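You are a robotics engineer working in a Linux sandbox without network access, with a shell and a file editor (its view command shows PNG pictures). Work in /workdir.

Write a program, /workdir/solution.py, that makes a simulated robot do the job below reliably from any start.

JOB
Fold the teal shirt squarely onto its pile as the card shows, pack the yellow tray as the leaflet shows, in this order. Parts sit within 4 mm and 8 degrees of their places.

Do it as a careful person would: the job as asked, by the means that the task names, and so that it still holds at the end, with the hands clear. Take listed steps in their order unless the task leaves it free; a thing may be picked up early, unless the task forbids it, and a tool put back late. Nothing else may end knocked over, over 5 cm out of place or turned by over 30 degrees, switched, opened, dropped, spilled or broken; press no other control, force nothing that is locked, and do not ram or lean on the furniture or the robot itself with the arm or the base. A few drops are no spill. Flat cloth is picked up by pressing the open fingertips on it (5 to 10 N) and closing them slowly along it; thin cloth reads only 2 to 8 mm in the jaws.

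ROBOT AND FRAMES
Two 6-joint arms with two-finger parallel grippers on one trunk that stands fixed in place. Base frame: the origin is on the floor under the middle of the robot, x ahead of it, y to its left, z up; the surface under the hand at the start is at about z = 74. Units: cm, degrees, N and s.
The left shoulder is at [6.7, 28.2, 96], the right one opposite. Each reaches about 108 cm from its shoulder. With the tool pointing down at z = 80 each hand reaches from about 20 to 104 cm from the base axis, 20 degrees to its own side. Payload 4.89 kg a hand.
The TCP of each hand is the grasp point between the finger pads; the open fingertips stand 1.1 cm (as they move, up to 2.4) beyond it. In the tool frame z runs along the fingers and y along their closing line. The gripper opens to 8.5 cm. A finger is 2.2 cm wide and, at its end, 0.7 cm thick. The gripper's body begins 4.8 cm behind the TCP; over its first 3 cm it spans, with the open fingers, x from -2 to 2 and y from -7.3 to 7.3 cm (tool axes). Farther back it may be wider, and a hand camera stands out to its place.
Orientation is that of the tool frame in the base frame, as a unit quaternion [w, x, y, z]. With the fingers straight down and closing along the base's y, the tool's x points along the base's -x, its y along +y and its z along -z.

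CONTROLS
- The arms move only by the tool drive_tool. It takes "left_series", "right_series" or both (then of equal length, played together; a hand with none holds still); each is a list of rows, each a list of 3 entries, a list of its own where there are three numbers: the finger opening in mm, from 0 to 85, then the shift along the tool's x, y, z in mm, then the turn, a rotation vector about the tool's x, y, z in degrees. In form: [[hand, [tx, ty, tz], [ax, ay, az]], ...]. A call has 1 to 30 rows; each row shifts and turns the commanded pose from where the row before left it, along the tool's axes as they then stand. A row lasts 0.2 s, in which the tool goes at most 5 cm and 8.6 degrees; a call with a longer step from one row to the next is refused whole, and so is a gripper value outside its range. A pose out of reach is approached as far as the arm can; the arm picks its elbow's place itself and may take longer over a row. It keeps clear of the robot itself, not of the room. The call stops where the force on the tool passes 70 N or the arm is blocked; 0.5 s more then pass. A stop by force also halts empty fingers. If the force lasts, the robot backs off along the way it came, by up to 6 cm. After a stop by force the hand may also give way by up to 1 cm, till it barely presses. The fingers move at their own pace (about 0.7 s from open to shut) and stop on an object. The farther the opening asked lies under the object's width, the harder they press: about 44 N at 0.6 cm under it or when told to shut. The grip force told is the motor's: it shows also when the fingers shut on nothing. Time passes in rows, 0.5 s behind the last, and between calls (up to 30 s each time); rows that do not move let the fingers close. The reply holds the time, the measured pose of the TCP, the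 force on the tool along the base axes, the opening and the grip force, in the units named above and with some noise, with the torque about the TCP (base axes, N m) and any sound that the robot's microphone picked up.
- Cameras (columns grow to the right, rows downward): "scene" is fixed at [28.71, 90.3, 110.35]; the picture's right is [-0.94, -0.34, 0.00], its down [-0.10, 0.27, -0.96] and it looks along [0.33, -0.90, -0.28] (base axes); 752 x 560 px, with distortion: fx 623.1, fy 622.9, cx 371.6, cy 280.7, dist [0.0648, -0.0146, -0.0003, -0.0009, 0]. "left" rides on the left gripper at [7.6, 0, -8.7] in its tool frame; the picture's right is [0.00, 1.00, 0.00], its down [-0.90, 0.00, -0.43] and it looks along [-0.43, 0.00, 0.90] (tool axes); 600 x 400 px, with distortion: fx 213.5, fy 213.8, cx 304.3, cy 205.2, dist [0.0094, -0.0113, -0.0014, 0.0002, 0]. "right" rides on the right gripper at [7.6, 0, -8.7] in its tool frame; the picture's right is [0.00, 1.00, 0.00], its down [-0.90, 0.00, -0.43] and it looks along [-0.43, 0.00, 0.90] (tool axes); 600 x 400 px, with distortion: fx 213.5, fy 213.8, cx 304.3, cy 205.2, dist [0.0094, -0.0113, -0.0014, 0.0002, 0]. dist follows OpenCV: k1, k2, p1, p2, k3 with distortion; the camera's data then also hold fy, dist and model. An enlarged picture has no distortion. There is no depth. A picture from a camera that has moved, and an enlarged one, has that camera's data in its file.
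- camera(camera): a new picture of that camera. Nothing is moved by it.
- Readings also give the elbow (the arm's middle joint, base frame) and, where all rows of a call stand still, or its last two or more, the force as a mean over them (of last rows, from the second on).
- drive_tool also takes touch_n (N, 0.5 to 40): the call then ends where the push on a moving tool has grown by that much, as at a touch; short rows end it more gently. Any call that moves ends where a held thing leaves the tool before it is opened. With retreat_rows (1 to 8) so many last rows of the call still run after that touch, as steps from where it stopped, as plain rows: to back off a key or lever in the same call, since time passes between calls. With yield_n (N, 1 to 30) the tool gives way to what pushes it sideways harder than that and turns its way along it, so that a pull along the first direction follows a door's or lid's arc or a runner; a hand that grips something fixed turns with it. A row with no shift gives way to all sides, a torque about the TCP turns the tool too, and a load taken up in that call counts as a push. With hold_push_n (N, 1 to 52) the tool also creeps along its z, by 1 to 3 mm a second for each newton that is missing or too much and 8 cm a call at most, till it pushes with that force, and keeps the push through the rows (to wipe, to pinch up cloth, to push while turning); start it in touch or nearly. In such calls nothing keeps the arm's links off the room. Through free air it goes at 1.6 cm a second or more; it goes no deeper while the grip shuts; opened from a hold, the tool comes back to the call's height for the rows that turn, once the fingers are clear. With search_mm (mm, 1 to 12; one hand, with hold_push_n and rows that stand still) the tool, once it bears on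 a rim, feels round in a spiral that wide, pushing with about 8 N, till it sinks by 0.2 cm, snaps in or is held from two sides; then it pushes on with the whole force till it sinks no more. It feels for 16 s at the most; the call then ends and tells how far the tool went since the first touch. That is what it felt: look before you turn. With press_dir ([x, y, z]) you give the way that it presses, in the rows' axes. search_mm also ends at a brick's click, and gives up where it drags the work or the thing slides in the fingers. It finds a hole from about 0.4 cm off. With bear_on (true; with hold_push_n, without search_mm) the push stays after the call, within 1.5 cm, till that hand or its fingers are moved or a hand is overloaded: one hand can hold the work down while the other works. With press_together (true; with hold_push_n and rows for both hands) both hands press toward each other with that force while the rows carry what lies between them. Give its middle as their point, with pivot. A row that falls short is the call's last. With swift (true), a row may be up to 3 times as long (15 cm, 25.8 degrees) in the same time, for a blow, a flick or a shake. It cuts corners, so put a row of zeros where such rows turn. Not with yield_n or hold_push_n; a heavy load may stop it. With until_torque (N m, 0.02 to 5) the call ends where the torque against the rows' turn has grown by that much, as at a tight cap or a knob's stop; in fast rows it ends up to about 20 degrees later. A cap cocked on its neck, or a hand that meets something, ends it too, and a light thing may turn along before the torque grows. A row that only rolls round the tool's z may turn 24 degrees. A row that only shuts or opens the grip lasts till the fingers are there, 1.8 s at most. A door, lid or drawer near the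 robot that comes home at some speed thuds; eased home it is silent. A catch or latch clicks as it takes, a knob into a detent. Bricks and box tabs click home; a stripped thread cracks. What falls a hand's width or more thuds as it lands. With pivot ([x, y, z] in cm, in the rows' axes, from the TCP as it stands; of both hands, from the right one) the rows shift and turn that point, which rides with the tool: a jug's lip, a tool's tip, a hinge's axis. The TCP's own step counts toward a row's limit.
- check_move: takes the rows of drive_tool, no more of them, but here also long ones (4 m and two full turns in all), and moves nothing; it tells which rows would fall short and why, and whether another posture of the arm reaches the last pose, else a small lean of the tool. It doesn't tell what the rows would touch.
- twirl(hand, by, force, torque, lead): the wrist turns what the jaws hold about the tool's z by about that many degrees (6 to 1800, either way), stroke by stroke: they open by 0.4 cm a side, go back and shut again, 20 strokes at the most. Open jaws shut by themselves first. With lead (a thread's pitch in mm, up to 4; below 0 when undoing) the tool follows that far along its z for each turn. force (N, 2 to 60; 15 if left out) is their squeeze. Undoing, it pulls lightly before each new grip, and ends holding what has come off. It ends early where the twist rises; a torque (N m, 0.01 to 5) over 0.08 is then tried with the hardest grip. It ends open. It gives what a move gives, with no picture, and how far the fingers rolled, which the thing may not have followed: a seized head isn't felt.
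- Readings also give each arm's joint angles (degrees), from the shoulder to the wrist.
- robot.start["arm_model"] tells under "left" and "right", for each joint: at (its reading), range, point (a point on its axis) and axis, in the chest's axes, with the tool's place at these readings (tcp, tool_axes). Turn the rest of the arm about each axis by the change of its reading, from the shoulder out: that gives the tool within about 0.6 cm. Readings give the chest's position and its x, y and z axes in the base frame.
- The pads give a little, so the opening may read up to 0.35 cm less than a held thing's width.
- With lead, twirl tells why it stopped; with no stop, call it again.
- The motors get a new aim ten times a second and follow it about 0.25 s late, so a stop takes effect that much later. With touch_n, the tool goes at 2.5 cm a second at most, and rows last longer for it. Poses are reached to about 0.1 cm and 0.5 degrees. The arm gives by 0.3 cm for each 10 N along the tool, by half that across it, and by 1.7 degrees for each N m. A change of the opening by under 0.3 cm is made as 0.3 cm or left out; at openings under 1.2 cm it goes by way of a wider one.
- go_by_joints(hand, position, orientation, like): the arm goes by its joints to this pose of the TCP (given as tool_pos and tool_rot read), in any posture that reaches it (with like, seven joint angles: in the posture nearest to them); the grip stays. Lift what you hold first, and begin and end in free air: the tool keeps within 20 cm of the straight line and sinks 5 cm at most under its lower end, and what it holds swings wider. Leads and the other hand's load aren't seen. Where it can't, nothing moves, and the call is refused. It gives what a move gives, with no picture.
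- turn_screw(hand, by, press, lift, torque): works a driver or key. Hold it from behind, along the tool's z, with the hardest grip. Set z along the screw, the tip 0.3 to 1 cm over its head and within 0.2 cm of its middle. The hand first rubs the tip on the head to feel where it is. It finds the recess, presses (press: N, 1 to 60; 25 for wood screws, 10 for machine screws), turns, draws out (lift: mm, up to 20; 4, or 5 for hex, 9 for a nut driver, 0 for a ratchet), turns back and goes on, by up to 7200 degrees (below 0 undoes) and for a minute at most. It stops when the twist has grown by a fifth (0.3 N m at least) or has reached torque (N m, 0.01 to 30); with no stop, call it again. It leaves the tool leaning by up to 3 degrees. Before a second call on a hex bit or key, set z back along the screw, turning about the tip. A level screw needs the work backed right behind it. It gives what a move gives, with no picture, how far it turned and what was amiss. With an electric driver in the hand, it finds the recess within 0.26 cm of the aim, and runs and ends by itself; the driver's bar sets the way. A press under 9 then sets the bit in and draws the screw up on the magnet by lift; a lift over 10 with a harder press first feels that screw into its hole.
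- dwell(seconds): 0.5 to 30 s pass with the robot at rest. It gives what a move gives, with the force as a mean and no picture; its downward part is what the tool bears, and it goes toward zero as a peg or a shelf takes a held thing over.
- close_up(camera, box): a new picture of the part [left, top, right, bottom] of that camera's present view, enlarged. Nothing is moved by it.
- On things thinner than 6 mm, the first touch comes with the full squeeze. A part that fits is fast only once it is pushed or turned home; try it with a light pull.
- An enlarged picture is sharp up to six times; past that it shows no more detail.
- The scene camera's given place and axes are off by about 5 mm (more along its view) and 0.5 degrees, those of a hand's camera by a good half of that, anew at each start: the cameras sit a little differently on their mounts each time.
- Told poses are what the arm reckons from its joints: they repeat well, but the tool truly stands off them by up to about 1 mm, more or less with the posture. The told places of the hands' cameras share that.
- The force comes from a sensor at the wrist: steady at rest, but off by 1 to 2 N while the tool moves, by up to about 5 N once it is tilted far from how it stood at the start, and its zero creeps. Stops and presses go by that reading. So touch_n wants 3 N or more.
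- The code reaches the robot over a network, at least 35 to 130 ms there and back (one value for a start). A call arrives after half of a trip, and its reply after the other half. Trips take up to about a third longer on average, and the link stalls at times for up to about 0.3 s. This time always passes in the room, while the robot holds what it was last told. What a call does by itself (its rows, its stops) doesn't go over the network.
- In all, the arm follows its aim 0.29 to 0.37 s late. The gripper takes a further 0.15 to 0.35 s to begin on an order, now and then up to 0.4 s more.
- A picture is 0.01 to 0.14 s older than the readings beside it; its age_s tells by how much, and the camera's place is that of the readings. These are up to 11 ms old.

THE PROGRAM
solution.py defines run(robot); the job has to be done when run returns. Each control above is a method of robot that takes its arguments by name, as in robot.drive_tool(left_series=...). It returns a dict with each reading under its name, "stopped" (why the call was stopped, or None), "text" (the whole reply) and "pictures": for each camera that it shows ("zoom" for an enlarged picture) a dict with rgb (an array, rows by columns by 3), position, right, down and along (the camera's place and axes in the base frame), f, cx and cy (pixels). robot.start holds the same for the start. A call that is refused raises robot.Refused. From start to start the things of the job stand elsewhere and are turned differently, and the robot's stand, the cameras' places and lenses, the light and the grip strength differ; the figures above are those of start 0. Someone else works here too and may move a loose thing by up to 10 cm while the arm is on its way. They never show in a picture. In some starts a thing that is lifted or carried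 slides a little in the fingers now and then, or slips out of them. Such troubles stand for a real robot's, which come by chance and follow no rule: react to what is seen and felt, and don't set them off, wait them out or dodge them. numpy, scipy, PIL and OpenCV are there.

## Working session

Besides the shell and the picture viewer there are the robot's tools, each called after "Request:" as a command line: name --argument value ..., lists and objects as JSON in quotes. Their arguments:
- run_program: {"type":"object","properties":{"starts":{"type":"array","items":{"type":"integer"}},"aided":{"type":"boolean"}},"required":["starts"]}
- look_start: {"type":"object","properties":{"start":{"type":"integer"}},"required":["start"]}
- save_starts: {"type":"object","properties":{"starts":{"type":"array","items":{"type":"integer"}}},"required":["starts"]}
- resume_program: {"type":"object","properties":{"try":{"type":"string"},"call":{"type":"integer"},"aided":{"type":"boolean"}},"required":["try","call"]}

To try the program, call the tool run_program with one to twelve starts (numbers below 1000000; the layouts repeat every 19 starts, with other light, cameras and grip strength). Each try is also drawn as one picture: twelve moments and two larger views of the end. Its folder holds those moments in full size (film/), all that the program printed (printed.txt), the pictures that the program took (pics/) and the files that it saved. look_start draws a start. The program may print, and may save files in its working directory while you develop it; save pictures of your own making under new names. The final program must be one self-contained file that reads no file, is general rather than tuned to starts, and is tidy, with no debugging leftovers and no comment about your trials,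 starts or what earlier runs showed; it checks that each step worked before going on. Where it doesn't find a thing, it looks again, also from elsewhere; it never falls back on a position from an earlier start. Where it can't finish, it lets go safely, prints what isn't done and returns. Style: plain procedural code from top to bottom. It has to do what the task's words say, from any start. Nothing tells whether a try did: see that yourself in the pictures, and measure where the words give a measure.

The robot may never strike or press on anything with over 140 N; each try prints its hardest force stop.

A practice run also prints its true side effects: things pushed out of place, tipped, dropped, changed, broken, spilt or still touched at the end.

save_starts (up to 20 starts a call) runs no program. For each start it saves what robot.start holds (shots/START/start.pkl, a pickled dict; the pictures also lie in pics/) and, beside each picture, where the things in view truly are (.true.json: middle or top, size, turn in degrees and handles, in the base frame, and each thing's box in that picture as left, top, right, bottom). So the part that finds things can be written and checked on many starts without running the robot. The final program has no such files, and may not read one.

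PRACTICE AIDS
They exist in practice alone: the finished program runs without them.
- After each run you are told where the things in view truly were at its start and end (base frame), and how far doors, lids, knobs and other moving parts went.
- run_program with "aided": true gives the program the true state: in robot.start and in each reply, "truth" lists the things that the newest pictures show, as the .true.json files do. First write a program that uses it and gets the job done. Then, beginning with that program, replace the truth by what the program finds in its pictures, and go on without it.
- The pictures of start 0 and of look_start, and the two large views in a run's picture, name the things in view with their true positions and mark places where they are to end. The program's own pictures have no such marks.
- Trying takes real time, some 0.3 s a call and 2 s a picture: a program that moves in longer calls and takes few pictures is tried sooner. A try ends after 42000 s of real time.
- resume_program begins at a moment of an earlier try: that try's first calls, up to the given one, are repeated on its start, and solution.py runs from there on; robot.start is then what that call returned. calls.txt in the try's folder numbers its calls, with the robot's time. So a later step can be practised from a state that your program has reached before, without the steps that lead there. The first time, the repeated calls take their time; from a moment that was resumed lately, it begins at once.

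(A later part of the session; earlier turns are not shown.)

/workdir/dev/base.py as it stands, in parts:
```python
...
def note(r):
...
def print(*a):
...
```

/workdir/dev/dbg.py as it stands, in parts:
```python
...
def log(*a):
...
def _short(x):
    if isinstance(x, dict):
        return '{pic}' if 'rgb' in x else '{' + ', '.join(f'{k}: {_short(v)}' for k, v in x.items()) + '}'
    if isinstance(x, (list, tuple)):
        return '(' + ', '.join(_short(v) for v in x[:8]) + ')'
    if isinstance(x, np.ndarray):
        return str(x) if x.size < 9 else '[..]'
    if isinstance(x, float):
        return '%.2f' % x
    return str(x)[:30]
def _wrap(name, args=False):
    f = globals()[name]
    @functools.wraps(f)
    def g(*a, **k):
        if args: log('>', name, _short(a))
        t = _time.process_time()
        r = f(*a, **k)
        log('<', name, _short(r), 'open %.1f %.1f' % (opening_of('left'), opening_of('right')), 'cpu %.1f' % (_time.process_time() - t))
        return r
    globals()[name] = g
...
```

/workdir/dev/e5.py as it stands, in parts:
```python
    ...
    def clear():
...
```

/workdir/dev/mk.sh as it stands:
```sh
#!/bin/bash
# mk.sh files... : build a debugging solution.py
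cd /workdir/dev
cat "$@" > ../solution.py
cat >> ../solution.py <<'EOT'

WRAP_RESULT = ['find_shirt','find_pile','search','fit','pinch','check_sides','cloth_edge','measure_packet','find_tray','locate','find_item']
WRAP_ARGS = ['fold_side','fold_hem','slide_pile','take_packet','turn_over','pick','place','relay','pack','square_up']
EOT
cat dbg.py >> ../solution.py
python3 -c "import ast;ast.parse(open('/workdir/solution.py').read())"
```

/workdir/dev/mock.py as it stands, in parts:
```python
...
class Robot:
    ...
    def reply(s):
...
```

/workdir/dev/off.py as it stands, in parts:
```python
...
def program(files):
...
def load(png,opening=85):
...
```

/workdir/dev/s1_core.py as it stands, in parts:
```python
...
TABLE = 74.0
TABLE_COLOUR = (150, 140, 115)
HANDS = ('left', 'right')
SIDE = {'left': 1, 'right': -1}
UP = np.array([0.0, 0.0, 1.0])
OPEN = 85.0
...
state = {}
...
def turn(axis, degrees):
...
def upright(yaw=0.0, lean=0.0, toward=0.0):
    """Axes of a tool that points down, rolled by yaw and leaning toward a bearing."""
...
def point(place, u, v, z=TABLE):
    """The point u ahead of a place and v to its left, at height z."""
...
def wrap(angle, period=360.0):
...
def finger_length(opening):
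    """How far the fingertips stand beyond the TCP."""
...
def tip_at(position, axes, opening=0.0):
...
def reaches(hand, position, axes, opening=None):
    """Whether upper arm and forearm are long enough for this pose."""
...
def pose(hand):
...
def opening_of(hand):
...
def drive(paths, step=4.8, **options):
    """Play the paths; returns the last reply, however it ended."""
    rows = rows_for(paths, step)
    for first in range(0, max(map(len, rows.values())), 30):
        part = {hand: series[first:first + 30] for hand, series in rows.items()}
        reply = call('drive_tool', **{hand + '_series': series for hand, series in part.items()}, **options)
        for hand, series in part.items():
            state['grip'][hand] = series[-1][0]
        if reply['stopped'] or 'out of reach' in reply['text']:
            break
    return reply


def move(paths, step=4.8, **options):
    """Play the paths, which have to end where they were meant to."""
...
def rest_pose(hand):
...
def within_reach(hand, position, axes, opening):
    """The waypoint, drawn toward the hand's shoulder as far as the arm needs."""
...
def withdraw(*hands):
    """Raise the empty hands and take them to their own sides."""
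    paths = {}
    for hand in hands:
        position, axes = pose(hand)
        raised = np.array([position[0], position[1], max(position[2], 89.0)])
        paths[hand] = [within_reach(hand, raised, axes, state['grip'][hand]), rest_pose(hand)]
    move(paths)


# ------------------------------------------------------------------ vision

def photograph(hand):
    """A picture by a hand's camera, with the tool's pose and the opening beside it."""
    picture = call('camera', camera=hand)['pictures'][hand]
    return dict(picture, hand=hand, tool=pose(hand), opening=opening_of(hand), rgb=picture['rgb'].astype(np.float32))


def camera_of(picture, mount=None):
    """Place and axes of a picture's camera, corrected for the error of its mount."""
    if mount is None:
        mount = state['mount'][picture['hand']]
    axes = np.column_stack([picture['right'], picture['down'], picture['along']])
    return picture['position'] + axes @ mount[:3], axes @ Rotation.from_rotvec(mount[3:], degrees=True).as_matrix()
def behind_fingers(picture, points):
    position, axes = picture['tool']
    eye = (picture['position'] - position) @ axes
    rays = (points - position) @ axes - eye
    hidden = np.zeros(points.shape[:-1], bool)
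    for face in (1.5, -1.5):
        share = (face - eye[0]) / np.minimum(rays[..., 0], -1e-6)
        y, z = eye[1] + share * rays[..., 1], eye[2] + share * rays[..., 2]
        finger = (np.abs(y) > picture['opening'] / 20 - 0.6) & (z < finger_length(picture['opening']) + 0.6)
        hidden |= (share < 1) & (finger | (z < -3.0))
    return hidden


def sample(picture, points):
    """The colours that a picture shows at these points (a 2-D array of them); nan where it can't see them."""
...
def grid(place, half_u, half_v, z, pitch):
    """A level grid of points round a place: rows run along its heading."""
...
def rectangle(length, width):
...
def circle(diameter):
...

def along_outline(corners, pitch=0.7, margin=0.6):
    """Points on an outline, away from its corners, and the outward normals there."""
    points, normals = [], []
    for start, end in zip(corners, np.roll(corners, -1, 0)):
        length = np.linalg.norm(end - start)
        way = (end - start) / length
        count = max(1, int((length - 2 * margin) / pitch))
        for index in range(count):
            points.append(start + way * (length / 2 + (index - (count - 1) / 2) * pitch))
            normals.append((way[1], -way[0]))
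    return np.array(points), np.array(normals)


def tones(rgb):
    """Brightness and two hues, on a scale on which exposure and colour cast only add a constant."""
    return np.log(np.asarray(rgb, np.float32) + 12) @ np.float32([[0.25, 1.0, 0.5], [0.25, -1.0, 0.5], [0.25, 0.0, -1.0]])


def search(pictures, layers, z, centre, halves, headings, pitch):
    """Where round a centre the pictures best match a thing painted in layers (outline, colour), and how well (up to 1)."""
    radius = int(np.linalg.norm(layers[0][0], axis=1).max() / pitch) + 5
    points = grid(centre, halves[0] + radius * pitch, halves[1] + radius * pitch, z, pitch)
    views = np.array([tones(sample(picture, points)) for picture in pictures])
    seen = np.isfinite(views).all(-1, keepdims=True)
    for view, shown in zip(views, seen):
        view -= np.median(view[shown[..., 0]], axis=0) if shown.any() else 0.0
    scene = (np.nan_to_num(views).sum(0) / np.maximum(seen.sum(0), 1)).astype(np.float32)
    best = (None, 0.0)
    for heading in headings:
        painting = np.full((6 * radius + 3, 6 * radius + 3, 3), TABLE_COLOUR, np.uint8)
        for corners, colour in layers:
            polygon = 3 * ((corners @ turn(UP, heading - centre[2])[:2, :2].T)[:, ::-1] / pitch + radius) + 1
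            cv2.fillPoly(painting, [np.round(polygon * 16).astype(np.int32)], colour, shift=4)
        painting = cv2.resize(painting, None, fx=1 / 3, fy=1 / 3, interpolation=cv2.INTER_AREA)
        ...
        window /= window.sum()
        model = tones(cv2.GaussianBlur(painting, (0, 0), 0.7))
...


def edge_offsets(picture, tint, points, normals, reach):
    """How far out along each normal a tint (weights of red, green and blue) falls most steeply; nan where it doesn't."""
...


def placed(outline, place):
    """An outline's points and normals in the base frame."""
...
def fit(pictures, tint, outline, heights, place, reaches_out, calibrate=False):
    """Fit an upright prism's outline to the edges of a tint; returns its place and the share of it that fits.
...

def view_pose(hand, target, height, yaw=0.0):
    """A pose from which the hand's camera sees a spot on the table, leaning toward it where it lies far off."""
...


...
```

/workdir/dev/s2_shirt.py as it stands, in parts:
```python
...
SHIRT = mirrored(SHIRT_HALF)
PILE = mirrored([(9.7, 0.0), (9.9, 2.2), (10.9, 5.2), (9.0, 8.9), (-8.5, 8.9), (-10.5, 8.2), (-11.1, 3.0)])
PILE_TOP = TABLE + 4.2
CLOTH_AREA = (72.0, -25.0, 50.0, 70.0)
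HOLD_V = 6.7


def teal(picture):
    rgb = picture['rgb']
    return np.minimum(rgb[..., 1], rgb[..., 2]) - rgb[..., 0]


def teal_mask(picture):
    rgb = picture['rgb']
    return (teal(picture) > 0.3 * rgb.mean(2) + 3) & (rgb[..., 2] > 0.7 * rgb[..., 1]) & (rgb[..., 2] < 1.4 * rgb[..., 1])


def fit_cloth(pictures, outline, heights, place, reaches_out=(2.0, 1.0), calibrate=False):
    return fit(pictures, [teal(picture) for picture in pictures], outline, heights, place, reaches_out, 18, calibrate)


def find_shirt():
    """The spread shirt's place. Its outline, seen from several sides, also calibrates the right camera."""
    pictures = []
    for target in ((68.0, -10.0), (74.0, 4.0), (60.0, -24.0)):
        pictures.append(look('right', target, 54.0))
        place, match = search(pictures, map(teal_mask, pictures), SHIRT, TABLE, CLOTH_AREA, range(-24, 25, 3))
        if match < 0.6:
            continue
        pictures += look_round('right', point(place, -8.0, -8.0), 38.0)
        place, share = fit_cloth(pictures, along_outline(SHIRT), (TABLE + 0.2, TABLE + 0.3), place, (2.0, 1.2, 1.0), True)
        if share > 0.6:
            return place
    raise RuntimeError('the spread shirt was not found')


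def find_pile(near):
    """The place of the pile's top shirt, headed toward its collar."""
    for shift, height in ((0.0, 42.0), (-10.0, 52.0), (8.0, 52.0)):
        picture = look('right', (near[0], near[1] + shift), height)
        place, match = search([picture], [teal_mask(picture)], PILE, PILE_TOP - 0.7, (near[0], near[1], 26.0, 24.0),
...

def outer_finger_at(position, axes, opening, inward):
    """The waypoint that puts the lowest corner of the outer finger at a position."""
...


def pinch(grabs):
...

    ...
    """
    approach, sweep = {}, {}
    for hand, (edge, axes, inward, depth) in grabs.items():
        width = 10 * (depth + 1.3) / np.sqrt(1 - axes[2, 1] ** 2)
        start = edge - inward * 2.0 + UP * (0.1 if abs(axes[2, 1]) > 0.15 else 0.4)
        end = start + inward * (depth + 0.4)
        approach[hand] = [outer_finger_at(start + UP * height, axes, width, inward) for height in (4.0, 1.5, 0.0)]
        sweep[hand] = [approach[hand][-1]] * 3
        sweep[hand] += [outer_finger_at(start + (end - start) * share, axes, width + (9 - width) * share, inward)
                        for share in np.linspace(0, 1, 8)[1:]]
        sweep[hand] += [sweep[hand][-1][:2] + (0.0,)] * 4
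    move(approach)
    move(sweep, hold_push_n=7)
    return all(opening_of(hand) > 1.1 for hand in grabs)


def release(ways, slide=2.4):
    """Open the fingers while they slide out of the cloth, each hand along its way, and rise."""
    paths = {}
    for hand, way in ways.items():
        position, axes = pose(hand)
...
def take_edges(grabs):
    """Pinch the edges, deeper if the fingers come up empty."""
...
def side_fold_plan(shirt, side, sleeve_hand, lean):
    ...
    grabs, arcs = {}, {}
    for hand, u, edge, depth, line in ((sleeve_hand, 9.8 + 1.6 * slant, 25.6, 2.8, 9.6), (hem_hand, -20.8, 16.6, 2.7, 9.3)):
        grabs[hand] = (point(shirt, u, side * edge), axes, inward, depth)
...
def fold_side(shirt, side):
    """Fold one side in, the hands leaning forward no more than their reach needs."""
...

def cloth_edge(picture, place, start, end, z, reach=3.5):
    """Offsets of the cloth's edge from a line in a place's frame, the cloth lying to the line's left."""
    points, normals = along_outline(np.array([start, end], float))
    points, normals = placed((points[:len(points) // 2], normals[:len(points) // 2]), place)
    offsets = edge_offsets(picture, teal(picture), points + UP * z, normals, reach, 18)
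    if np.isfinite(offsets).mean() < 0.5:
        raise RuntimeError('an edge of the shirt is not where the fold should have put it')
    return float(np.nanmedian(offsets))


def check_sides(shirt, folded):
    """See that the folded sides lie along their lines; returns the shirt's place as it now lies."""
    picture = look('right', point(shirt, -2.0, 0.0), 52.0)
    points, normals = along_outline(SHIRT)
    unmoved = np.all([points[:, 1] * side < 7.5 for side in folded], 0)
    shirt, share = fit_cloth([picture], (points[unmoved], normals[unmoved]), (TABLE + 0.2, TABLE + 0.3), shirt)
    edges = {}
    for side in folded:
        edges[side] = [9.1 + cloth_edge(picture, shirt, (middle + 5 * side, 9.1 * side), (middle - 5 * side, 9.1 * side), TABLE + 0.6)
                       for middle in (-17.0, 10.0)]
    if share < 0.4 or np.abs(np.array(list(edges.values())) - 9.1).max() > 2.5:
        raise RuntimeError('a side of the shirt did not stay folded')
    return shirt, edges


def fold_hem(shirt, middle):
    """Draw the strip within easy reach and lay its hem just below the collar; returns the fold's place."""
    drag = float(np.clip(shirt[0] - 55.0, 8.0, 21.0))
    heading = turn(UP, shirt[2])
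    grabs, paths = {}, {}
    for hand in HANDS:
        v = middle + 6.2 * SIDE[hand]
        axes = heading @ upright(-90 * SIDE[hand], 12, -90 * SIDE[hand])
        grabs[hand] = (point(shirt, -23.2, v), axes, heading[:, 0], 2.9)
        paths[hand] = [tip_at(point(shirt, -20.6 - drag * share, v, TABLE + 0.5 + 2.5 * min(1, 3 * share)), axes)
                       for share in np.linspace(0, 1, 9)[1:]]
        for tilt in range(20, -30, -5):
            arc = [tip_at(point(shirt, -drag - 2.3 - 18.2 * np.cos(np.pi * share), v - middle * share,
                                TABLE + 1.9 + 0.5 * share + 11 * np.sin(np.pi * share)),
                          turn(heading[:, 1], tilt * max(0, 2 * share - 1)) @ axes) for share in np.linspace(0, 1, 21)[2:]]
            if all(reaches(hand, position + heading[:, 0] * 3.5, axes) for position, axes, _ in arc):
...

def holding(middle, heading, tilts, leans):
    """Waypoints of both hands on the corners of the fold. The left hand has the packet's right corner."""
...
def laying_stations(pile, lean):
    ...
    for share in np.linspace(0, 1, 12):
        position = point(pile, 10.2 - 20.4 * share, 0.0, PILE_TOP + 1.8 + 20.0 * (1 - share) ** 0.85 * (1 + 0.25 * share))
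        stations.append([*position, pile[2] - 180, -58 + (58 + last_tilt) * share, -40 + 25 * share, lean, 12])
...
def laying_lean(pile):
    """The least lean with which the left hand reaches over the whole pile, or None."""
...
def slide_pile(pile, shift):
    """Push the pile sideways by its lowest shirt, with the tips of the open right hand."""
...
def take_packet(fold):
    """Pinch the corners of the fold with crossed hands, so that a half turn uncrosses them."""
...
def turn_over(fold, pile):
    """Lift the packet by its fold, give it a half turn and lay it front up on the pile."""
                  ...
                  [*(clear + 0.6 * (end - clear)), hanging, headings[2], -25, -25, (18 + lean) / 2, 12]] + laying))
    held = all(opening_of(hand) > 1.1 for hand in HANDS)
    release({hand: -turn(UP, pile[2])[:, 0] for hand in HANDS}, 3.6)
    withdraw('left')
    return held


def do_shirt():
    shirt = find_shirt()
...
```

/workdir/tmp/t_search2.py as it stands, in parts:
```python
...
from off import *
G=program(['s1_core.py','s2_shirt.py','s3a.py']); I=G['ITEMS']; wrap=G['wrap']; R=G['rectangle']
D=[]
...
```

```bash
cd /workdir/dev; python3 - <<'EOF'
s=open('s1_core.py').read()
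s=s.replace("np.float32([[0.25, 1.0, 0.5], [0.25, -1.0, 0.5], [0.25, 0.0, -1.0]])","np.float32([[0.12, 1.0, 0.5], [0.12, -1.0, 0.5], [0.12, 0.0, -1.0]])")
old=s[s.index("def search("):s.index("def edge_offsets(")]
new='''def search(picture, layers, z, centre, halves, headings, pitch, taken=()):
    """Where round a centre the picture best matches a thing painted in layers (outline, colour), and how well (up to 1)."""
    radius = int(np.linalg.norm(layers[0][0], axis=1).max() / pitch) + 5
    points = grid((centre[0], centre[1], 0.0), halves[0] + radius * pitch, halves[1] + radius * pitch, z, pitch)
    scene = tones(sample(picture, points))
    scene = np.nan_to_num(scene - np.nanmedian(scene, axis=(0, 1)))
    allowed = np.pad(np.ones(np.subtract(points.shape[:2], 2 * radius), bool), radius)
    for place in taken:
        allowed &= np.linalg.norm(points[..., :2] - place[:2], axis=-1) > 3.0
    best = (np.array([centre[0], centre[1], 0.0]), 0.0)
    for heading in headings:
        painting = np.full((6 * radius + 3, 6 * radius + 3, 3), TABLE_COLOUR, np.uint8)
        for corners, colour in layers:
            polygon = 3 * (outline_at(corners, (0.0, 0.0, heading))[:, ::-1] / pitch + radius) + 1
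            cv2.fillPoly(painting, [np.round(polygon * 16).astype(np.int32)], colour, shift=4)
        painting = cv2.resize(painting, None, fx=1 / 3, fy=1 / 3, interpolation=cv2.INTER_AREA)
        window = cv2.dilate((painting != TABLE_COLOUR).any(-1).astype(np.float32), np.ones((3, 3)), iterations=3)
        window /= window.sum()
        model = tones(cv2.GaussianBlur(painting, (0, 0), 0.7))
        model -= (model * window[..., None]).sum((0, 1))
        spread = cv2.filter2D((scene ** 2).sum(-1), -1, window) - (cv2.filter2D(scene, -1, window) ** 2).sum(-1)
        shared = sum(cv2.filter2D(scene[..., k], -1, model[..., k] * window) for k in range(3))
        match = allowed * 2 * shared / (spread + ((model ** 2).sum(-1) * window).sum())
        peak = np.unravel_index(match.argmax(), match.shape)
        if match[peak] > best[1]:
            best = (np.array([*points[peak][:2], heading]), float(match[peak]))
    return best


'''
s=s.replace(old,new)
s=s.replace('''def along_outline(''','''def outline_at(corners, place):
    return corners @ turn(UP, place[2])[:2, :2].T + [place[0], place[1]]


def along_outline(''')
s=s.replace('''        finger = (np.abs(y) > picture['opening'] / 20 - 0.6) & (z < finger_length(picture['opening']) + 0.6)
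        hidden |= (share < 1) & (finger | (z < -3.0))''','''        finger = (np.abs(y) > picture['opening'] / 20 - 0.2) & (z < finger_length(picture['opening']) + 0.3)
        hidden |= (share < 1) & (np.abs(y) < 8.0) & (finger | (z < -3.0))''')
old=s[s.index("def view_pose("):]
new='''def view_pose(hand, target, height, yaw=0.0, ahead=15.0):
    """A pose that shows a spot so many degrees ahead of the tool's z, leaning toward it where it lies far off."""
    bearing = np.degrees(np.arctan2(target[1] - 42.0 * SIDE[hand], target[0] - 6.0))
    for lean in range(0, 60, 3):
        axes = upright(yaw, lean, bearing)
        sight = axes @ turn([0, -1, 0], ahead)[:, 2]
        position = np.array([target[0], target[1], TABLE]) - sight * height - axes @ [7.6, 0.0, -8.7]
        if reaches(hand, position, axes):
            break
    return position, axes, OPEN


def look(hand, target, height, yaw=0.0, ahead=15.0):
    make_way_for(hand)
    move({hand: [view_pose(hand, target, height, yaw, ahead)]})
    return photograph(hand)


def look_round(hand, target, height):
    """Pictures of a spot from several sides and heights."""
    return [look(hand, point((target[0], target[1], yaw), 0.0, aside), height * factor, yaw)
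            for yaw, aside, factor in ((80, 4.0, 0.8), (0, 9.0, 1.2), (0, -9.0, 1.2), (-80, -4.0, 0.8))]
'''
s=s.replace(old,new)
s=s.replace('''    move(paths)


# ---''','''    move(paths)


def make_way_for(hand):
    other = HANDS[hand == 'left']
    if np.linalg.norm(pose(other)[0] - rest_pose(other)[0]) > 2.0:
        withdraw(other)


def descend(paths, force, step=0.5):
    """Play the paths slowly till a hand touches something; returns how far the highest stayed over its goal."""
    drive(paths, step, touch_n=force)
    return max(pose(hand)[0][2] - path[-1][0][2] for hand, path in paths.items())


# ---''')
s=s.replace("if reply['stopped'] or 'out of reach' in reply['text']:","if reply['stopped'] or np.any([np.linalg.norm(pose(hand)[0] - ends[hand][min(first + 29, len(ends[hand]) - 1)]) > 1.5 for hand in paths]):") if False else s
open('s1_core.py','w').write(s)

s=open('s2_shirt.py').read()
old=s[s.index("PILE_TOP = "):s.index("def outer_finger_at")]
new='''PILE_TOP = TABLE + 4.2
TEAL = (-1.0, 0.5, 0.5)
TEAL_COLOUR = (42, 112, 108)
SIDE_GRABS = ((10.2, 25.6), (-20.8, 16.6))
HOLD_V = 6.7


def find_shirt():
    """The spread shirt's place. Its outline, seen from several sides, also calibrates the right camera."""
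    for target in ((68.0, -8.0), (78.0, 6.0), (60.0, -24.0), (80.0, -20.0)):
        picture = look('right', target, 56.0)
        place, match = search(picture, [(SHIRT, TEAL_COLOUR)], TABLE, target, (26.0, 30.0), range(-21, 22, 3), 0.6)
        if match < 0.6:
            continue
        pictures = [picture] + look_round('right', point(place, -6.0, -8.0), 36.0)
        place, share = fit(pictures, TEAL, along_outline(SHIRT), (TABLE + 0.2, TABLE + 0.3), place, (2.0, 1.2, 1.0), True)
        if share > 0.6:
            return place
    raise RuntimeError('the spread shirt was not found')


def find_pile(near):
    """The place of the pile's top shirt, headed toward its collar."""
    for shift, height in ((0.0, 42.0), (-10.0, 52.0), (8.0, 52.0)):
        picture = look('right', (near[0], near[1] + shift), height)
        place, match = search(picture, [(PILE, TEAL_COLOUR)], PILE_TOP - 0.7, near, (15.0, 15.0), range(-45, 46, 3), 0.5)
        if match < 0.6:
            continue
        if np.hypot(place[0] - near[0], place[1] - near[1] - shift) > 4:
            picture = look('right', place, 42.0)
        place, share = fit([picture], TEAL, along_outline(PILE), (TABLE + 1.0, PILE_TOP - 0.7), place, (2.0, 1.0))
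        if share > 0.6:
            state['things']['pile'] = place
            return place
    raise RuntimeError('the pile was not found')


'''
s=s.replace(old,new)
old=s[s.index("    approach, sweep = {}, {}"):s.index("def release")]
new='''    approach, sweep = {}, {}
    for hand, (edge, axes, inward, depth) in grabs.items():
        width = 10 * (depth + 0.5) / np.sqrt(1 - axes[2, 1] ** 2)
        start = edge - inward * 1.2 + UP * (0.1 if abs(axes[2, 1]) > 0.15 else 0.4)
        end = start + inward * (depth - 0.4)
        approach[hand] = [outer_finger_at(start + UP * height, axes, width, inward) for height in (4.0, 0.8)]
        sweep[hand] = [outer_finger_at(start, axes, width, inward)] * 4
        sweep[hand] += [outer_finger_at(start + (end - start) * share, axes, width + (9 - width) * share, inward)
                        for share in np.linspace(0, 1, 8)[1:]]
        sweep[hand] += [sweep[hand][-1][:2] + (0.0,)] * 4
    move({hand: path[:1] for hand, path in approach.items()})
    if descend({hand: path[1:] for hand, path in approach.items()}, 12) > 1.0:
        raise RuntimeError('something lies in the way of the fingers')
    move({hand: path[:1] for hand, path in sweep.items()})
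    move({hand: path[1:] for hand, path in sweep.items()}, hold_push_n=7)
    return all(opening_of(hand) > 1.1 for hand in grabs)


'''
s=s.replace(old,new)
s=s.replace("for hand, u, edge, depth, line in ((sleeve_hand, 9.8 + 1.6 * slant, 25.6, 2.8, 9.6), (hem_hand, -20.8, 16.6, 2.7, 9.3)):",
"for hand, (u, edge), depth, line in zip((sleeve_hand, hem_hand), SIDE_GRABS, (2.8, 2.7), (9.7, 9.4)):\n        u += (1.6 * slant - 0.4) * (hand == sleeve_hand)")
old=s[s.index("def cloth_edge"):s.index("def holding")]
new='''def cloth_edge(picture, place, start, end, z, reach=3.5):
    """How far the cloth's edge lies beyond a line in a place's frame, the cloth being on the line's left; nan if unseen."""
    points, normals = along_outline(np.array([start, end], float))
    points, normals = placed((points[:len(points) // 2], normals[:len(points) // 2]), place)
    offsets = edge_offsets(picture, TEAL, points + UP * z, normals, reach)
    return float(np.nanmedian(offsets)) if np.isfinite(offsets).mean() > 0.4 else np.nan


def side_edge(picture, shirt, side, u):
    """How far from the shirt's middle line the edge of a folded side runs, round u."""
    return 9.1 + cloth_edge(picture, shirt, (u + 5 * side, 9.1 * side), (u - 5 * side, 9.1 * side), TABLE + 0.6)


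def check_sides(shirt, folded):
    """See that the folded sides lie along their lines; returns the shirt's place and their edges near hem and collar."""
    picture = look('right', point(shirt, -2.0, 0.0), 52.0)
    points, normals = along_outline(SHIRT)
    unmoved = np.all([points[:, 1] * side < 7.5 for side in folded], 0)
    shirt, share = fit([picture], TEAL, (points[unmoved], normals[unmoved]), (TABLE + 0.2, TABLE + 0.3), shirt, (2.0, 1.0))
    edges = np.array([[side_edge(picture, shirt, side, u) for u in (-17.0, 12.5)] for side in folded])
    if share < 0.4 or not np.all(np.abs(edges - 9.1) < 2.5):
        raise RuntimeError('a side of the shirt did not stay folded')
    return shirt, edges


def hem_arc(hand, strip, middles, shares, tilt):
    """Waypoints on the arc that takes a corner of the hem over to the collar."""
    axes = turn(UP, strip[2]) @ upright(-90 * SIDE[hand], 12, -90 * SIDE[hand])
    return [tip_at(point(strip, -2.3 - 18.2 * np.cos(np.pi * share), np.interp(share, (0.5, 0.9), middles) + 6.2 * SIDE[hand],
                         TABLE + 1.9 + 0.5 * share + 11 * np.sin(np.pi * share)),
                   turn(turn(UP, strip[2])[:, 1], tilt * max(0, 2 * share - 1)) @ axes) for share in shares]


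def fold_hem(shirt, edges):
    """Draw the strip within easy reach and lay its hem just below the collar; returns the fold's place."""
    drag = float(np.clip(shirt[0] - 55.0, 8.0, 21.0))
    strip = np.r_[point(shirt, -drag, 0.0)[:2], shirt[2]]
    inward = turn(UP, shirt[2])[:, 0]
    hem, collar = (edges[0] - edges[1]) / 2
    grabs, paths = {}, {}
    for hand in HANDS:
        rising = hem_arc(hand, strip, (hem, hem), np.linspace(0.1, 0.5, 9), 0)
        grabs[hand] = (point(shirt, -23.2, hem + 6.2 * SIDE[hand]), rising[0][1], inward, 2.9)
        paths[hand] = [tip_at(grabs[hand][0] + inward * (2.6 - drag * share) + UP * min(3.0, 0.5 + 7.5 * share), rising[0][1])
                       for share in np.linspace(0, 1, 9)[1:]] + rising
    move({hand: [tip_at(grab[0] + [2.0, 5.0 * SIDE[hand], 12.0], grab[1], 42.0)] for hand, grab in grabs.items()})
    take_edges(grabs)
    move(paths)
    collar -= np.nan_to_num(side_edge(photograph('right'), strip, -1, 12.5) - edges[1, 1])
    for hand in HANDS:
        for tilt in range(20, -30, -5):
            paths[hand] = hem_arc(hand, strip, (hem, collar), np.linspace(0.55, 1.0, 10), tilt)
            if all(reaches(hand, position + inward * 3.5, axes) for position, axes, _ in paths[hand]):
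                break
    move(paths)
    release({hand: inward for hand in HANDS}, 3.2)
    withdraw(*HANDS)
    return np.r_[point(strip, -1.6, (hem + collar) / 2)[:2], shirt[2]]


def measure_packet(fold):
    """The middle of the folded packet's fold, headed toward its collar."""
    picture = look('right', point(fold, 9.0, 0.0), 38.0)
    z = TABLE + 1.3
    for reach in (5.0, 2.0):
        left = [cloth_edge(picture, fold, (u + 3.5, 9.1), (u - 3.5, 9.1), z, reach) for u in (5.0, 14.0)]
        right = [cloth_edge(picture, fold, (u - 3.5, -9.1), (u + 3.5, -9.1), z, reach) for u in (5.0, 14.0)]
        near = cloth_edge(picture, fold, (0.0, 8.0), (0.0, -8.0), z, reach)
        middles = np.subtract(left, right) / 2
        slope = np.nan_to_num((middles[1] - middles[0]) / 9.0)
        fold = np.r_[point(fold, -np.nan_to_num(near), np.nan_to_num(middles[0] - 5.0 * slope))[:2], fold[2] + np.degrees(slope)]
    length = 22.8 + cloth_edge(picture, fold, (21.4, -3.0), (21.4, 3.0), TABLE + 0.5)
    if not (abs(18.2 + left[0] + right[0] - 18.0) < 2.5 and abs(length + near - 22.0) < 3.0):
        raise RuntimeError('the folded shirt has not the size of those on its pile')
    return fold


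'''
s=s.replace(old,new)
s=s.replace("point(pile, 10.2 - 20.4 * share, 0.0,","point(pile, 11.3 - 20.3 * share, 0.0,")
s=s.replace('''    held = all(opening_of(hand) > 1.1 for hand in HANDS)
''','').replace("    withdraw('left')\n    return held\n","    withdraw('left')\n")
old=s[s.index("def do_shirt"):]
new='''def check_stack(pile):
    """See that the shirt lies front up on the pile, with its edges on the pile's."""
    picture = look('right', pile, 40.0)
    z = PILE_TOP + 1.2
    edges = [cloth_edge(picture, pile, start, end, z) for start, end in (
        ((9.9, -3.0), (9.9, 3.0)), ((7.0, 9.1), (0.0, 9.1)), ((-2.0, 9.1), (-9.0, 9.1)),
        ((-11.1, 7.0), (-11.1, -7.0)), ((-9.0, -9.1), (-2.0, -9.1)), ((0.0, -9.1), (7.0, -9.1)))]
    badge = sample(picture, grid(np.r_[point(pile, 1.0, -4.5)[:2], pile[2]], 5.0, 4.5, z, 0.25)) @ YELLOW
    if not np.all(np.abs(edges) < 2.5) or np.mean(badge > 20) < 0.03:
        raise RuntimeError('the shirt does not lie squarely on its pile')
    return edges


def fold_shirt(shirt):
    withdraw(*HANDS)
    fold_side(shirt, 1)
    shirt, _ = check_sides(shirt, [1])
    withdraw('right')
    fold_side(shirt, -1)
    shirt, edges = check_sides(shirt, [1, -1])
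    withdraw('right')
    fold = fold_hem(shirt, edges)
    home = pile = find_pile(state['things']['pile'])
    for _ in range(3):
        if laying_lean(pile) is None:
            shift = next((shift for shift in range(2, 25) if laying_lean(pile + [0, shift - 1, 0]) is not None), 25)
            slide_pile(pile, shift)
            pile = find_pile(pile + [0, shift, 0])
    if laying_lean(pile) is None:
        raise RuntimeError('the pile is out of the left hand\\'s reach')
    fold = measure_packet(fold)
    take_packet(fold)
    turn_over(fold, pile)
    check_stack(pile)
    if pile[1] - home[1] > 1.0:
        slide_pile(pile, home[1] - pile[1])
    state['things']['pile'] = home
    del state['things']['shirt']
'''
s=s.replace(old,new)
open('s2_shirt.py','w').write(s)
EOF
cat > s3_tray.py <<'EOF'


# ----------------------------------------------------- the tray and its items

TRAY = rectangle(17.0, 18.6)
TRAY_TOP = TABLE + 1.3
POCKET_FLOOR = TABLE + 0.3
YELLOW = (0.5, 0.5, -1.0)
LABEL = (158, 156, 152)

# In the leaflet's order. pocket: in the tray's frame; hold: height of the fingertips over the item's foot;
# layers: how it looks from above; edge, levels, tint: outline, heights and colour of its clearest edge.
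ITEMS = {
    'whistle box': dict(size=(5.6, 3.4), pocket=(4.6, 6.1), hold=1.25,
                        layers=[(rectangle(6.1, 3.9), (80, 54, 98)), (rectangle(4.7, 2.3), LABEL)],
                        edge=rectangle(5.6, 3.4), levels=(0.0, 2.6), tint=(0.0, -1.0, 1.0)),
    'lace packet': dict(size=(7.0, 3.6), pocket=(-3.8, 6.1), hold=1.25,
                        layers=[(rectangle(7.5, 4.1), (45, 44, 41)), (rectangle(6.1, 2.6), LABEL)],
                        edge=rectangle(7.0, 3.6), levels=(0.0, 2.4), tint=(-0.5, -0.5, 0.0)),
    'swim cap box': dict(size=(7.5, 4.8), pocket=(3.4, 0.0), hold=1.25,
                         layers=[(rectangle(8.0, 5.3), (160, 102, 116)), (rectangle(6.5, 3.3), LABEL)],
                         edge=rectangle(7.5, 4.8), levels=(0.0, 2.6), tint=(0.6, -1.5, 0.9)),
    'pin tin': dict(size=(3.8, 3.8), pocket=(-5.2, 0.0), hold=1.25,
                    layers=[(circle(3.8), (52, 92, 62))],
                    edge=circle(3.8), levels=(0.0, 2.6), tint=(-1.2, 1.0, 0.0)),
    'wristband': dict(size=(4.4, 4.4), pocket=(5.2, -6.3), hold=1.6,
                      layers=[(circle(4.4), (149, 85, 44)), (circle(2.3), (55, 40, 28))],
                      edge=circle(4.4), levels=(0.0, 3.2), tint=(1.0, -1.0, 0.0)),
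    'sock roll': dict(size=(8.2, 4.6), pocket=(-3.1, -6.3), hold=1.3,
                      layers=[(rectangle(8.0, 4.5), (172, 170, 162)), (rectangle(3.4, 4.5), (42, 72, 117))],
                      edge=rectangle(3.4, 4.6), levels=(2.7, 3.0), tint=(-1.0, 0.0, 1.0)),
}


def is_round(name):
    return ITEMS[name]['size'][0] == ITEMS[name]['size'][1]


def footprint(name):
    if name in ITEMS:
        return circle(ITEMS[name]['size'][0]) if is_round(name) else rectangle(*ITEMS[name]['size'])
    return {'tray': TRAY, 'shirt': SHIRT, 'pile': rectangle(27.0, 23.0)}[name]


def clearance(points, names):
    """The least distance between the points and those of these things whose places are known."""
    outlines = [outline_at(footprint(name), place).astype(np.float32) for name, place in state['things'].items() if name in names]
    return min([50.0] + [-cv2.pointPolygonTest(outline, (float(spot[0]), float(spot[1])), True)
                         for outline in outlines for spot in points])


def fit_tray(pictures, place, reaches_out, calibrate=False):
    return fit(pictures, YELLOW, along_outline(TRAY), (TABLE, TRAY_TOP), place, reaches_out, calibrate)


def pocket_shade(pictures, tray):
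    """How much darker it is just inside the pockets than just outside, if the tray lies this way round."""
    shades = []
    for name, item in ITEMS.items():
        points, normals = placed(along_outline(footprint(name)), np.r_[point(tray, *item['pocket'])[:2], tray[2]])
        for picture in pictures:
            inside, outside = sample(picture, np.stack([points - 0.1 * normals, points + 0.45 * normals]) + UP * TRAY_TOP)
            shades.append((outside - inside)[:, 0])
    return np.nanmean(np.concatenate(shades))


def spot_tray(picture, centre, halves):
    place, match = search(picture, [(TRAY, (185, 160, 52))], TRAY_TOP, centre, halves, range(0, 180, 4), 0.5)
    return place if match > 0.5 else None


def find_tray():
    """Find the tray and which way round it lies. Its outline, seen from several sides, calibrates the left camera."""
    for u, v in ((-12.0, 38.0), (2.0, 44.0), (-8.0, 20.0)):
        target = point(state['table'], u, v)
        place = spot_tray(look('left', target, 48.0), point(state['table'], -6.0, 32.0), (20.0, 26.0))
        if place is None:
            continue
        pictures = look_round('left', place, 28.0)
        fits = [fit_tray(pictures, place + [0, 0, quarter], (1.6, 0.8)) for quarter in (0, 90)]
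        place, share = fit_tray(pictures, max(fits, key=lambda option: option[1])[0], (1.2, 0.6, 0.5), True)
        if share > 0.7:
            state['things']['tray'] = max((place, place + [0, 0, 180]), key=lambda tray: pocket_shade(pictures, tray))
            return
    raise RuntimeError('the tray was not found')


def look_at_tray():
    """Bring the tray's place up to date; returns the picture."""
    for _ in range(3):
        tray = state['things']['tray']
        picture = look('left', tray, 27.0, ahead=8.0)
        place, share = fit_tray([picture], tray, (1.2, 0.5))
        if share > 0.6:
            state['things']['tray'] = place
            return picture
        find_tray()
    raise RuntimeError('the tray was lost from sight')


def spot_item(name, picture, centre, halves):
    """The rough place of an item near a centre and how well it matches, apart from where other items lie."""
    item = ITEMS[name]
    taken = [place for other, place in state['things'].items() if other in ITEMS and other != name]
    headings = [0] if is_round(name) else range(-90, 90, 12)
    return search(picture, item['layers'], TABLE + item['levels'][1], centre, halves, headings, 0.3, taken)


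def fit_item(name, pictures, place, foot=TABLE, reaches_out=(0.9, 0.4)):
    item = ITEMS[name]
    fitted, share = fit(pictures, item['tint'], along_outline(item['edge'], 0.4, 0.3), np.add(foot, item['levels']), place, reaches_out)
    if is_round(name):
        fitted = np.r_[fitted[:2], place[2]]
    return fitted, share


def lettering_heading(picture, place):
    """The direction in which the light lettering on the tin's lid runs."""
    points = grid((place[0], place[1], 0.0), 1.6, 1.6, TABLE + 2.6, 0.05)
    red = np.nan_to_num(sample(picture, points)[..., 0])
    red *= np.linalg.norm(points[..., :2] - place[:2], axis=-1) < 1.55
    letters = points[red > (np.median(red) + red.max()) / 2][:, :2]
    along = np.linalg.eigh(np.cov(letters.T))[1][:, 1] if len(letters) > 2 else (1.0, 0.0)
    return np.degrees(np.arctan2(along[1], along[0]))


def survey():
    """Look over the whole table and note roughly where the loose items lie."""
    views = []
    for hand, u, v in (('left', -10, 42), ('left', 10, 42), ('left', 0, 12), ('right', 0, -12), ('right', 12, -42), ('right', -8, -46)):
        views.append((look(hand, point(state['table'], u, v), 42.0), point(state['table'], 0.0, v)))
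    loose = [name for name in ITEMS if name not in state['packed']]
    for name in loose:
        state['things'].pop(name, None)
    while loose:
        found = [(name, *spot_item(name, picture, centre, (28.0, 20.0))) for name in loose for picture, centre in views]
        for name, place, match in sorted(found, key=lambda sighting: -sighting[2]):
            if name in loose and (match < 0.5 or clearance([place], ITEMS) > 1.0):
                loose.remove(name)
                if match >= 0.5:
                    state['things'][name] = place
            elif name in loose and match < 0.6:
                break


def hand_for(place):
    """The hand that takes what lies at a place: the left one, which packs, where it gets there upright."""
    return 'left' if place[1] > 8.0 or reaches('left', np.r_[place[:2], TABLE + 9.0], upright()) and place[1] > -14.0 else 'right'


def locate(name):
    """The exact place of a loose item, from straight above; it is looked for anew if it is gone."""
    for _ in range(5):
        if name not in state['things']:
            survey()
            continue
        expected = state['things'].pop(name)
        picture = look(hand_for(expected), expected, 24.0, ahead=3.0)
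        place, match = spot_item(name, picture, expected, (13.0, 13.0))
        if match < 0.5:
            continue
        place, share = fit_item(name, [picture], place)
        if name == 'pin tin':
            place[2] = lettering_heading(picture, place)
        if np.linalg.norm(place[:2] - expected[:2]) > 2.5:
            state['things'][name] = place
        elif share > 0.6:
            state['things'][name] = place
            return place
    raise RuntimeError(f'the {name} was not found')


def choose_grasp(hand, name, place):
    """The best way to take an item: as upright as the reach allows, and where the fingers have room."""
    length, width = ITEMS[name]['size']
    others = set(state['things']) - {name, 'shirt'}
    options = []
    for roll in range(0, 180, 15 if is_round(name) else 90):
        span = length if roll == 90 else width
        yaw = wrap(place[2] + roll, 180.0)
        room = clearance([point((place[0], place[1], yaw), u, v) for u in (-1.1, 1.1) for v in (-span / 2, span / 2)], others)
        for lean in sorted(range(-36, 37, 4), key=abs):
            axes = upright(yaw, lean, yaw)
            position = tip_at(point(place, 0.0, 0.0, TABLE + ITEMS[name]['hold']), axes, 10 * span)[0]
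            if span < 7.6 and reaches(hand, position, axes) and reaches(hand, position + UP * 7.5, axes):
                cost = abs(lean) + 25 * (span > width) + 40 * max(0.0, 2.3 - room) + abs(yaw) / 30
                options.append(dict(cost=cost, position=position, axes=axes, yaw=yaw, span=span, fit_to_pack=lean == 0 and span == width,
                                    wide=min(OPEN, 10 * span + 20 * np.clip(room - 1.7, 0.35, 1.0))))
                break
    if not options:
        raise RuntimeError(f'the {name} lies out of reach')
    return min(options, key=lambda option: option['cost'])


def grips(hand):
    return state['now'][hand + '_finger_force'] > 6.0


def pick(hand, name, place, grasp):
    """Take an item; returns how it is held."""
    position, axes, wide = grasp['position'], grasp['axes'], grasp['wide']
    over = position + UP * (4.8 - ITEMS[name]['hold'])
    move({hand: [within_reach(hand, over + UP * 3.5, axes, wide), (over, axes, wide)]})
    seen, share = fit_item(name, [photograph(hand)], place)
    if share < 0.3 or np.linalg.norm(seen[:2] - place[:2]) > 0.6:
        raise RuntimeError(f'the {name} has been moved')
    if descend({hand: [(position, axes, wide)]}, 5) > 0.3:
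        raise RuntimeError(f'the fingers came down on something beside the {name}')
    drive({hand: [(position, axes, 10 * grasp['span'] - 3.0)] * 2})
    if not grips(hand) or abs(opening_of(hand) / 10 - grasp['span']) > 0.5:
        raise RuntimeError(f'the {name} was not gripped')
    position, axes = pose(hand)
    place = np.r_[point((place[0], place[1], grasp['yaw']), 0.0, (point(place, 0, 0, position[2]) - position) @ -axes[:, 1])[:2],
                  place[2] if is_round(name) else grasp['yaw'] + 90.0 * round((place[2] - grasp['yaw']) / 90.0)]
    seen, share = fit_item(name, [photograph(hand)], place)
    return dict(name=name, axes=grasp['axes'], yaw=grasp['yaw'], heading=place[2], offset=(point(place, 0, 0) - position) @ axes,
                sighted=(point(seen, 0, 0) - position) @ axes)


def bringing(hand, held, place, z):
    """The waypoint that has a held item stand at a place, with its foot at height z."""
    axes = turn(UP, place[2] - held['heading']) @ held['axes']
    return point(place, 0.0, 0.0, z) - axes @ held['offset'], axes, state['grip'][hand]


def carry(hand, held, place, height):
    """Lift a held item till its foot is so high over the table, and take it to over a place."""
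    goal = bringing(hand, held, place, TABLE + height)
    position, axes = pose(hand)
    move({hand: [(np.r_[position[:2], goal[0][2]], axes, goal[2]), goal]}, 3.6)
    if not grips(hand):
        raise RuntimeError(f'the {held["name"]} slipped out of the fingers')


def open_and_rise(hand, wider):
    position, axes = pose(hand)
    opening = min(OPEN, opening_of(hand) + wider)
    move({hand: [(position, axes, opening)] * 2 + [(position + UP * 2.5, axes, opening),
                                                   within_reach(hand, position + UP * 8.0, axes, opening)]}, 1.6)


def set_aside(hand, held, wish, for_left):
    """Put a held item down on a free spot near a wished one, with for_left where the left hand gets it upright."""
    name = held['name']
    others = set(state['things']) - {name}
    spots = []
    for spot in grid(state['table'], 16.0, 52.0, TABLE, 2.0).reshape(-1, 3):
        position, axes, _ = bringing(hand, held, (spot[0], spot[1], held['heading']), TABLE + 8.0)
        if reaches(hand, position + UP * 2, axes) and (not for_left or hand_for(spot + [3.0, -3.0, 0.0]) == 'left'
                                                       and reaches('left', spot + [2.0, 0.0, 10.0], upright())):
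            spots.append((np.linalg.norm(spot[:2] - wish[:2]) + 12 * max(0.0, 8.0 - clearance([spot], others)), *spot[:2]))
    place = np.r_[min(spots)[1:], held['heading']]
    carry(hand, held, place, 4.8 if hand == 'left' else 7.5)
    state['things'][name] = place
    move({hand: [bringing(hand, held, place, TABLE + 1.2)]})
    descend({hand: [bringing(hand, held, place, TABLE - 0.05)]}, 4, 0.25)
    open_and_rise(hand, 16.0)


def insert(held):
    """Lower the item that the left hand holds into its pocket; returns whether it went in."""
    name, tray = held['name'], state['things']['tray']
    heading = held['heading'] + wrap(tray[2] - held['heading'] + held['yaw'], 180.0) - held['yaw']
    pocket = np.r_[point(tray, *ITEMS[name]['pocket'])[:2], heading]
    carry('left', held, pocket, 4.6)
    picture = photograph('left')
    position, axes = pose('left')
    expected = position + axes @ held['sighted']
    seen, share = fit_item(name, [picture], np.r_[expected[:2], heading], expected[2], (1.5, 0.8, 0.4))
    slide = (point(seen, 0, 0, expected[2]) - expected) @ axes[:, 0]
    moved, tray_share = fit_tray([picture], tray, (0.6,))
    note('slide', slide, share, 'tray', moved - tray, tray_share)
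    if share > 0.25 and abs(slide) > 0.08:
        held['offset'] = held['offset'] + [slide, 0.0, 0.0]
    if tray_share < 0.12:
        return False
    move({'left': [bringing('left', held, pocket, TRAY_TOP + 2.6)]})
    floor = bringing('left', held, pocket, POCKET_FLOOR - 0.1)
    short = descend({'left': [bringing('left', held, pocket, TRAY_TOP + 0.4)]}, 4)
    short = descend({'left': [floor]}, 4, 0.2) if short < 0.3 else 9.0
    note('short', short, state['now']['left_force'])
    if 0.5 < short < 1.6:
        drive({'left': [pose('left') + (floor[2],)] * 3}, hold_push_n=6, search_mm=4)
        short = pose('left')[0][2] - floor[0][2]
        note('searched', short, pose('left')[0] - floor[0])
    if short > 0.5:
        return False
    state['things'][name] = pocket
    open_and_rise('left', 7.0)
    return True


def sits_in_pocket(name, picture):
    tray = state['things']['tray']
    pocket = np.r_[point(tray, *ITEMS[name]['pocket'])[:2], tray[2]]
    seen, share = fit_item(name, [picture], pocket, POCKET_FLOOR, (0.7, 0.4))
    note('sits', name, seen - pocket, share)
    return share > 0.5 and np.linalg.norm(seen[:2] - pocket[:2]) < 0.35 and abs(seen[2] - pocket[2]) < 6.0


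def let_go():
    """Lower whatever the hands hold till it rests, open them and take them clear."""
    for hand in HANDS:
        position, axes = pose(hand)
        if grips(hand):
            descend({hand: [(np.r_[position[:2], TABLE + 2.0], axes, state['grip'][hand])]}, 5)
        if grips(hand) or pose(hand)[0][2] < TABLE + 8.0:
            open_and_rise(hand, 12.0)


def retrying(step, name):
    """Repeat a step with an item till it reports success, beginning afresh whenever something goes wrong."""
    reason = 'it would not go into its place'
    for _ in range(7):
        try:
            if step(name):
                return
        except RuntimeError as trouble:
            reason = str(trouble)
            note('trouble', reason)
            let_go()
    raise RuntimeError(f'{name}: {reason}')


def pack_step(name):
    """Put an item into its pocket or, if the left hand can't take it from where it lies, within easy reach."""
    place = locate(name)
    hand = hand_for(place)
    grasp = choose_grasp(hand, name, place)
    held = pick(hand, name, place, grasp)
    if hand == 'left' and grasp['fit_to_pack'] and insert(held):
        if sits_in_pocket(name, look_at_tray()):
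            state['packed'].append(name)
        return name in state['packed']
    set_aside(hand, held, np.array([place[0], max(place[1], 2.0)]), True)
    look_at_tray()
    return False


def make_room_step(name):
    """Move an item off if it lies where the fingers have to pinch the shirt; returns whether it is clear."""
    shirt = state['things']['shirt']
    grabs = [point(shirt, u + along, v * side) for u, v in SIDE_GRABS for side in (1, -1) for along in (-2.0, 0.0, 1.5)]
    if clearance(grabs, [name]) > 4.0:
        return True
    place = locate(name)
    if clearance(grabs, [name]) > 2.3:
        return True
    hand = hand_for(place)
    set_aside(hand, pick(hand, name, place, choose_grasp(hand, name, place)), place, False)
    return True


def pack_tray():
    for _ in range(3):
        look_at_tray()
        for name in ITEMS:
            if name not in state['packed']:
                retrying(pack_step, name)
        picture = look_at_tray()
        state['packed'] = [name for name in ITEMS if sits_in_pocket(name, picture)]
        if len(state['packed']) == len(ITEMS):
            return
    raise RuntimeError('an item does not stay in its pocket')
EOF
cat > t_run3.py <<'EOF'


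def run(robot):
    state.update(robot=robot, now=dict(robot.start), grip={hand: OPEN for hand in HANDS},
                 mount={hand: np.zeros(6) for hand in HANDS}, things={}, packed=[])
    withdraw(*HANDS)
    shirt = state['things']['shirt'] = find_shirt()
    state['table'] = np.r_[shirt[:2], 0.0]
    find_pile(point(shirt, -10.0, -39.0))
    find_tray()
    survey()
    note('things', state['things'])
    for name in ITEMS:
        retrying(make_room_step, name)
    if FOLD:
        fold_shirt(shirt)
    else:
        del state['things']['shirt']
    pack_tray()
    withdraw(*HANDS)
EOF
python3 - <<'EOF'
s=open('/workdir/dev/dbg.py').read()
s=s.replace("def _wrap(","def note(*a): log(*[_short(x) if not isinstance(x, str) else x for x in a])\ndef _wrap(")
s=s.replace("for k, v in x.items()) + '}'","for k, v in x.items() if k != 'axes') + '}'")
open('/workdir/dev/dbg.py','w').write(s)
EOF
sed -i "s/^WRAP_RESULT.*/WRAP_RESULT = ['find_shirt','find_pile','pinch','check_sides','side_edge','measure_packet','check_stack','locate','choose_grasp','pick','insert']/; s/^WRAP_ARGS.*/WRAP_ARGS = ['fold_side','fold_hem','slide_pile','take_packet','turn_over','set_aside','survey','find_tray']/" mk.sh
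cat > ../tmp/t_off.py <<'EOF'
import sys,time; sys.path.insert(0,'/workdir/dev')
from off import *
G=program(['s1_core.py','s2_shirt.py','s3_tray.py']); I=G['ITEMS']; wrap=G['wrap']; S=G['state']
for n in (20,21,26,28,33,34,35,36):
    T,P=pickle.load(open(f'/workdir/runs/013_start{n}/T.pkl','rb'))
    for p in P.values(): p['rgb']=p['rgb'].astype(np.float32)
    S.update(mount={h:np.zeros(6) for h in ('left','right')},things={},packed=[],table=np.r_[T['teal sports shirt']['centre'][:2],0])
    G['look']=lambda *a,**k:P['left0']; G['look_round']=lambda *a:[P['tray%d'%k] for k in range(3)]
    m=G['search'](P['left0'],[(G['TRAY'],(185,160,52))],75.3,G['point'](S['table'],-6,32),(20,26),range(0,180,4),.5)[1]
    G['find_tray'](); t=S['things']['tray']; pics=G['look_round']()
    out=[n,round(m,2),t-np.r_[T['sports tray']['centre'][:2],T['sports tray']['yaw']],round(G['pocket_shade'](pics,t)),round(G['pocket_shade'](pics,t+[0,0,180]))]
    c=np.r_[T['pin tin']['centre'][:2],0]; pl,_=G['fit_item']('pin tin',[P['pin tin']],c)
    out.append(round(wrap(G['lettering_heading'](P['pin tin'],pl)-T['pin tin']['yaw'],180),1))
    pile=G['search'](P['right0'],[(G['PILE'],G['TEAL_COLOUR'])],77.5,G['point'](S['table'],-10,-39),(15,15),range(-45,46,3),.5)
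    out+=[pile[0],round(pile[1],2)]
    seq=iter([P['left0'],P['left1'],P['left0'],P['right0'],P['right1'],P['right0']]); G['look']=lambda *a,**k:next(seq)
    t0=time.time(); G['survey']()
    out+=[np.array([np.linalg.norm(S['things'][k][:2]-T[k]['centre'][:2]) if k in S['things'] else -1 for k in I]),round(time.time()-t0,1)]
    print(*out)
for n in (0,4,5,10,11,13,17,6):
    f=sorted(glob.glob(f'/workdir/runs/011_start{n}/pics/*right.png'))[2]
    print(G['search'](load(f),[(G['SHIRT'],G['TEAL_COLOUR'])],74,(68,-8),(26,30),range(-21,22,3),.6),end=' ')
EOF
python3 ../tmp/t_off.py
```

```text
20 0.86 [0.05 0.02 0.92] 66 12 -3.2 [ 66.9 -50.5  -6. ] 0.83 [0.28 0.14 0.28 0.41 0.22 0.2 ] 6.3
21 0.9 [  0.08   0.04 359.19] 78 11 -3.4 [ 64.9 -42.5   3. ] 0.84 [0.2  0.2  0.1  0.3  0.22 0.4 ] 6.3
26 0.93 [ -0.05  -0.07 360.06] 87 14 -3.4 [ 55.9 -50.   -6. ] 0.85 [0.76 0.1  0.22 0.1  0.41 0.45] 6.3
28 0.88 [ -0.02   0.02 360.8 ] 67 12 -2.8 [ 66.2 -44.6   9. ] 0.84 [0.76 0.58 0.28 0.61 0.36 0.  ] 6.2
33 0.94 [  0.     0.04 359.85] 78 12 -2.9 [ 66.4 -41.5   6. ] 0.85 [0.5  0.36 0.22 0.22 0.36 0.14] 6.1
34 0.93 [ -0.08   0.07 360.11] 91 14 -2.0 [ 58.9 -53.5  -6. ] 0.85 [0.41 0.3  0.1  0.22 0.1  0.2 ] 6.1
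35 0.92 [ -0.05  -0.06 360.5 ] 97 15 -2.9 [ 73.9 -40.   -6. ] 0.84 [0.1  0.45 0.36 0.   0.5  0.41] 6.2
36 0.86 [0.03 0.02 0.1 ] 27 4 -1.5 [ 71.2 -52.3   9. ] 0.81 [0.57 0.58 0.1  0.22 0.41 0.36] 6.3
(array([ 63. , -15.2,   0. ]), 0.9013325923176655) (array([ 78. , -15.2,   0. ]), 0.946168206363003) (array([ 82.2, -14.6,   0. ]), 0.9087905542293522) (array([82.8, -5. ,  0. ]), 0.9075336649718091) (array([74.4,  6.4,  0. ]), 0.9506341817449587) (array([62.4, -0.2,  0. ]), 0.872663240747115) (array([79.2, -9.8,  0. ]), 0.955272461619892) (array([76.8,  4.6,  0. ]), 0.9072766345729535) 
```

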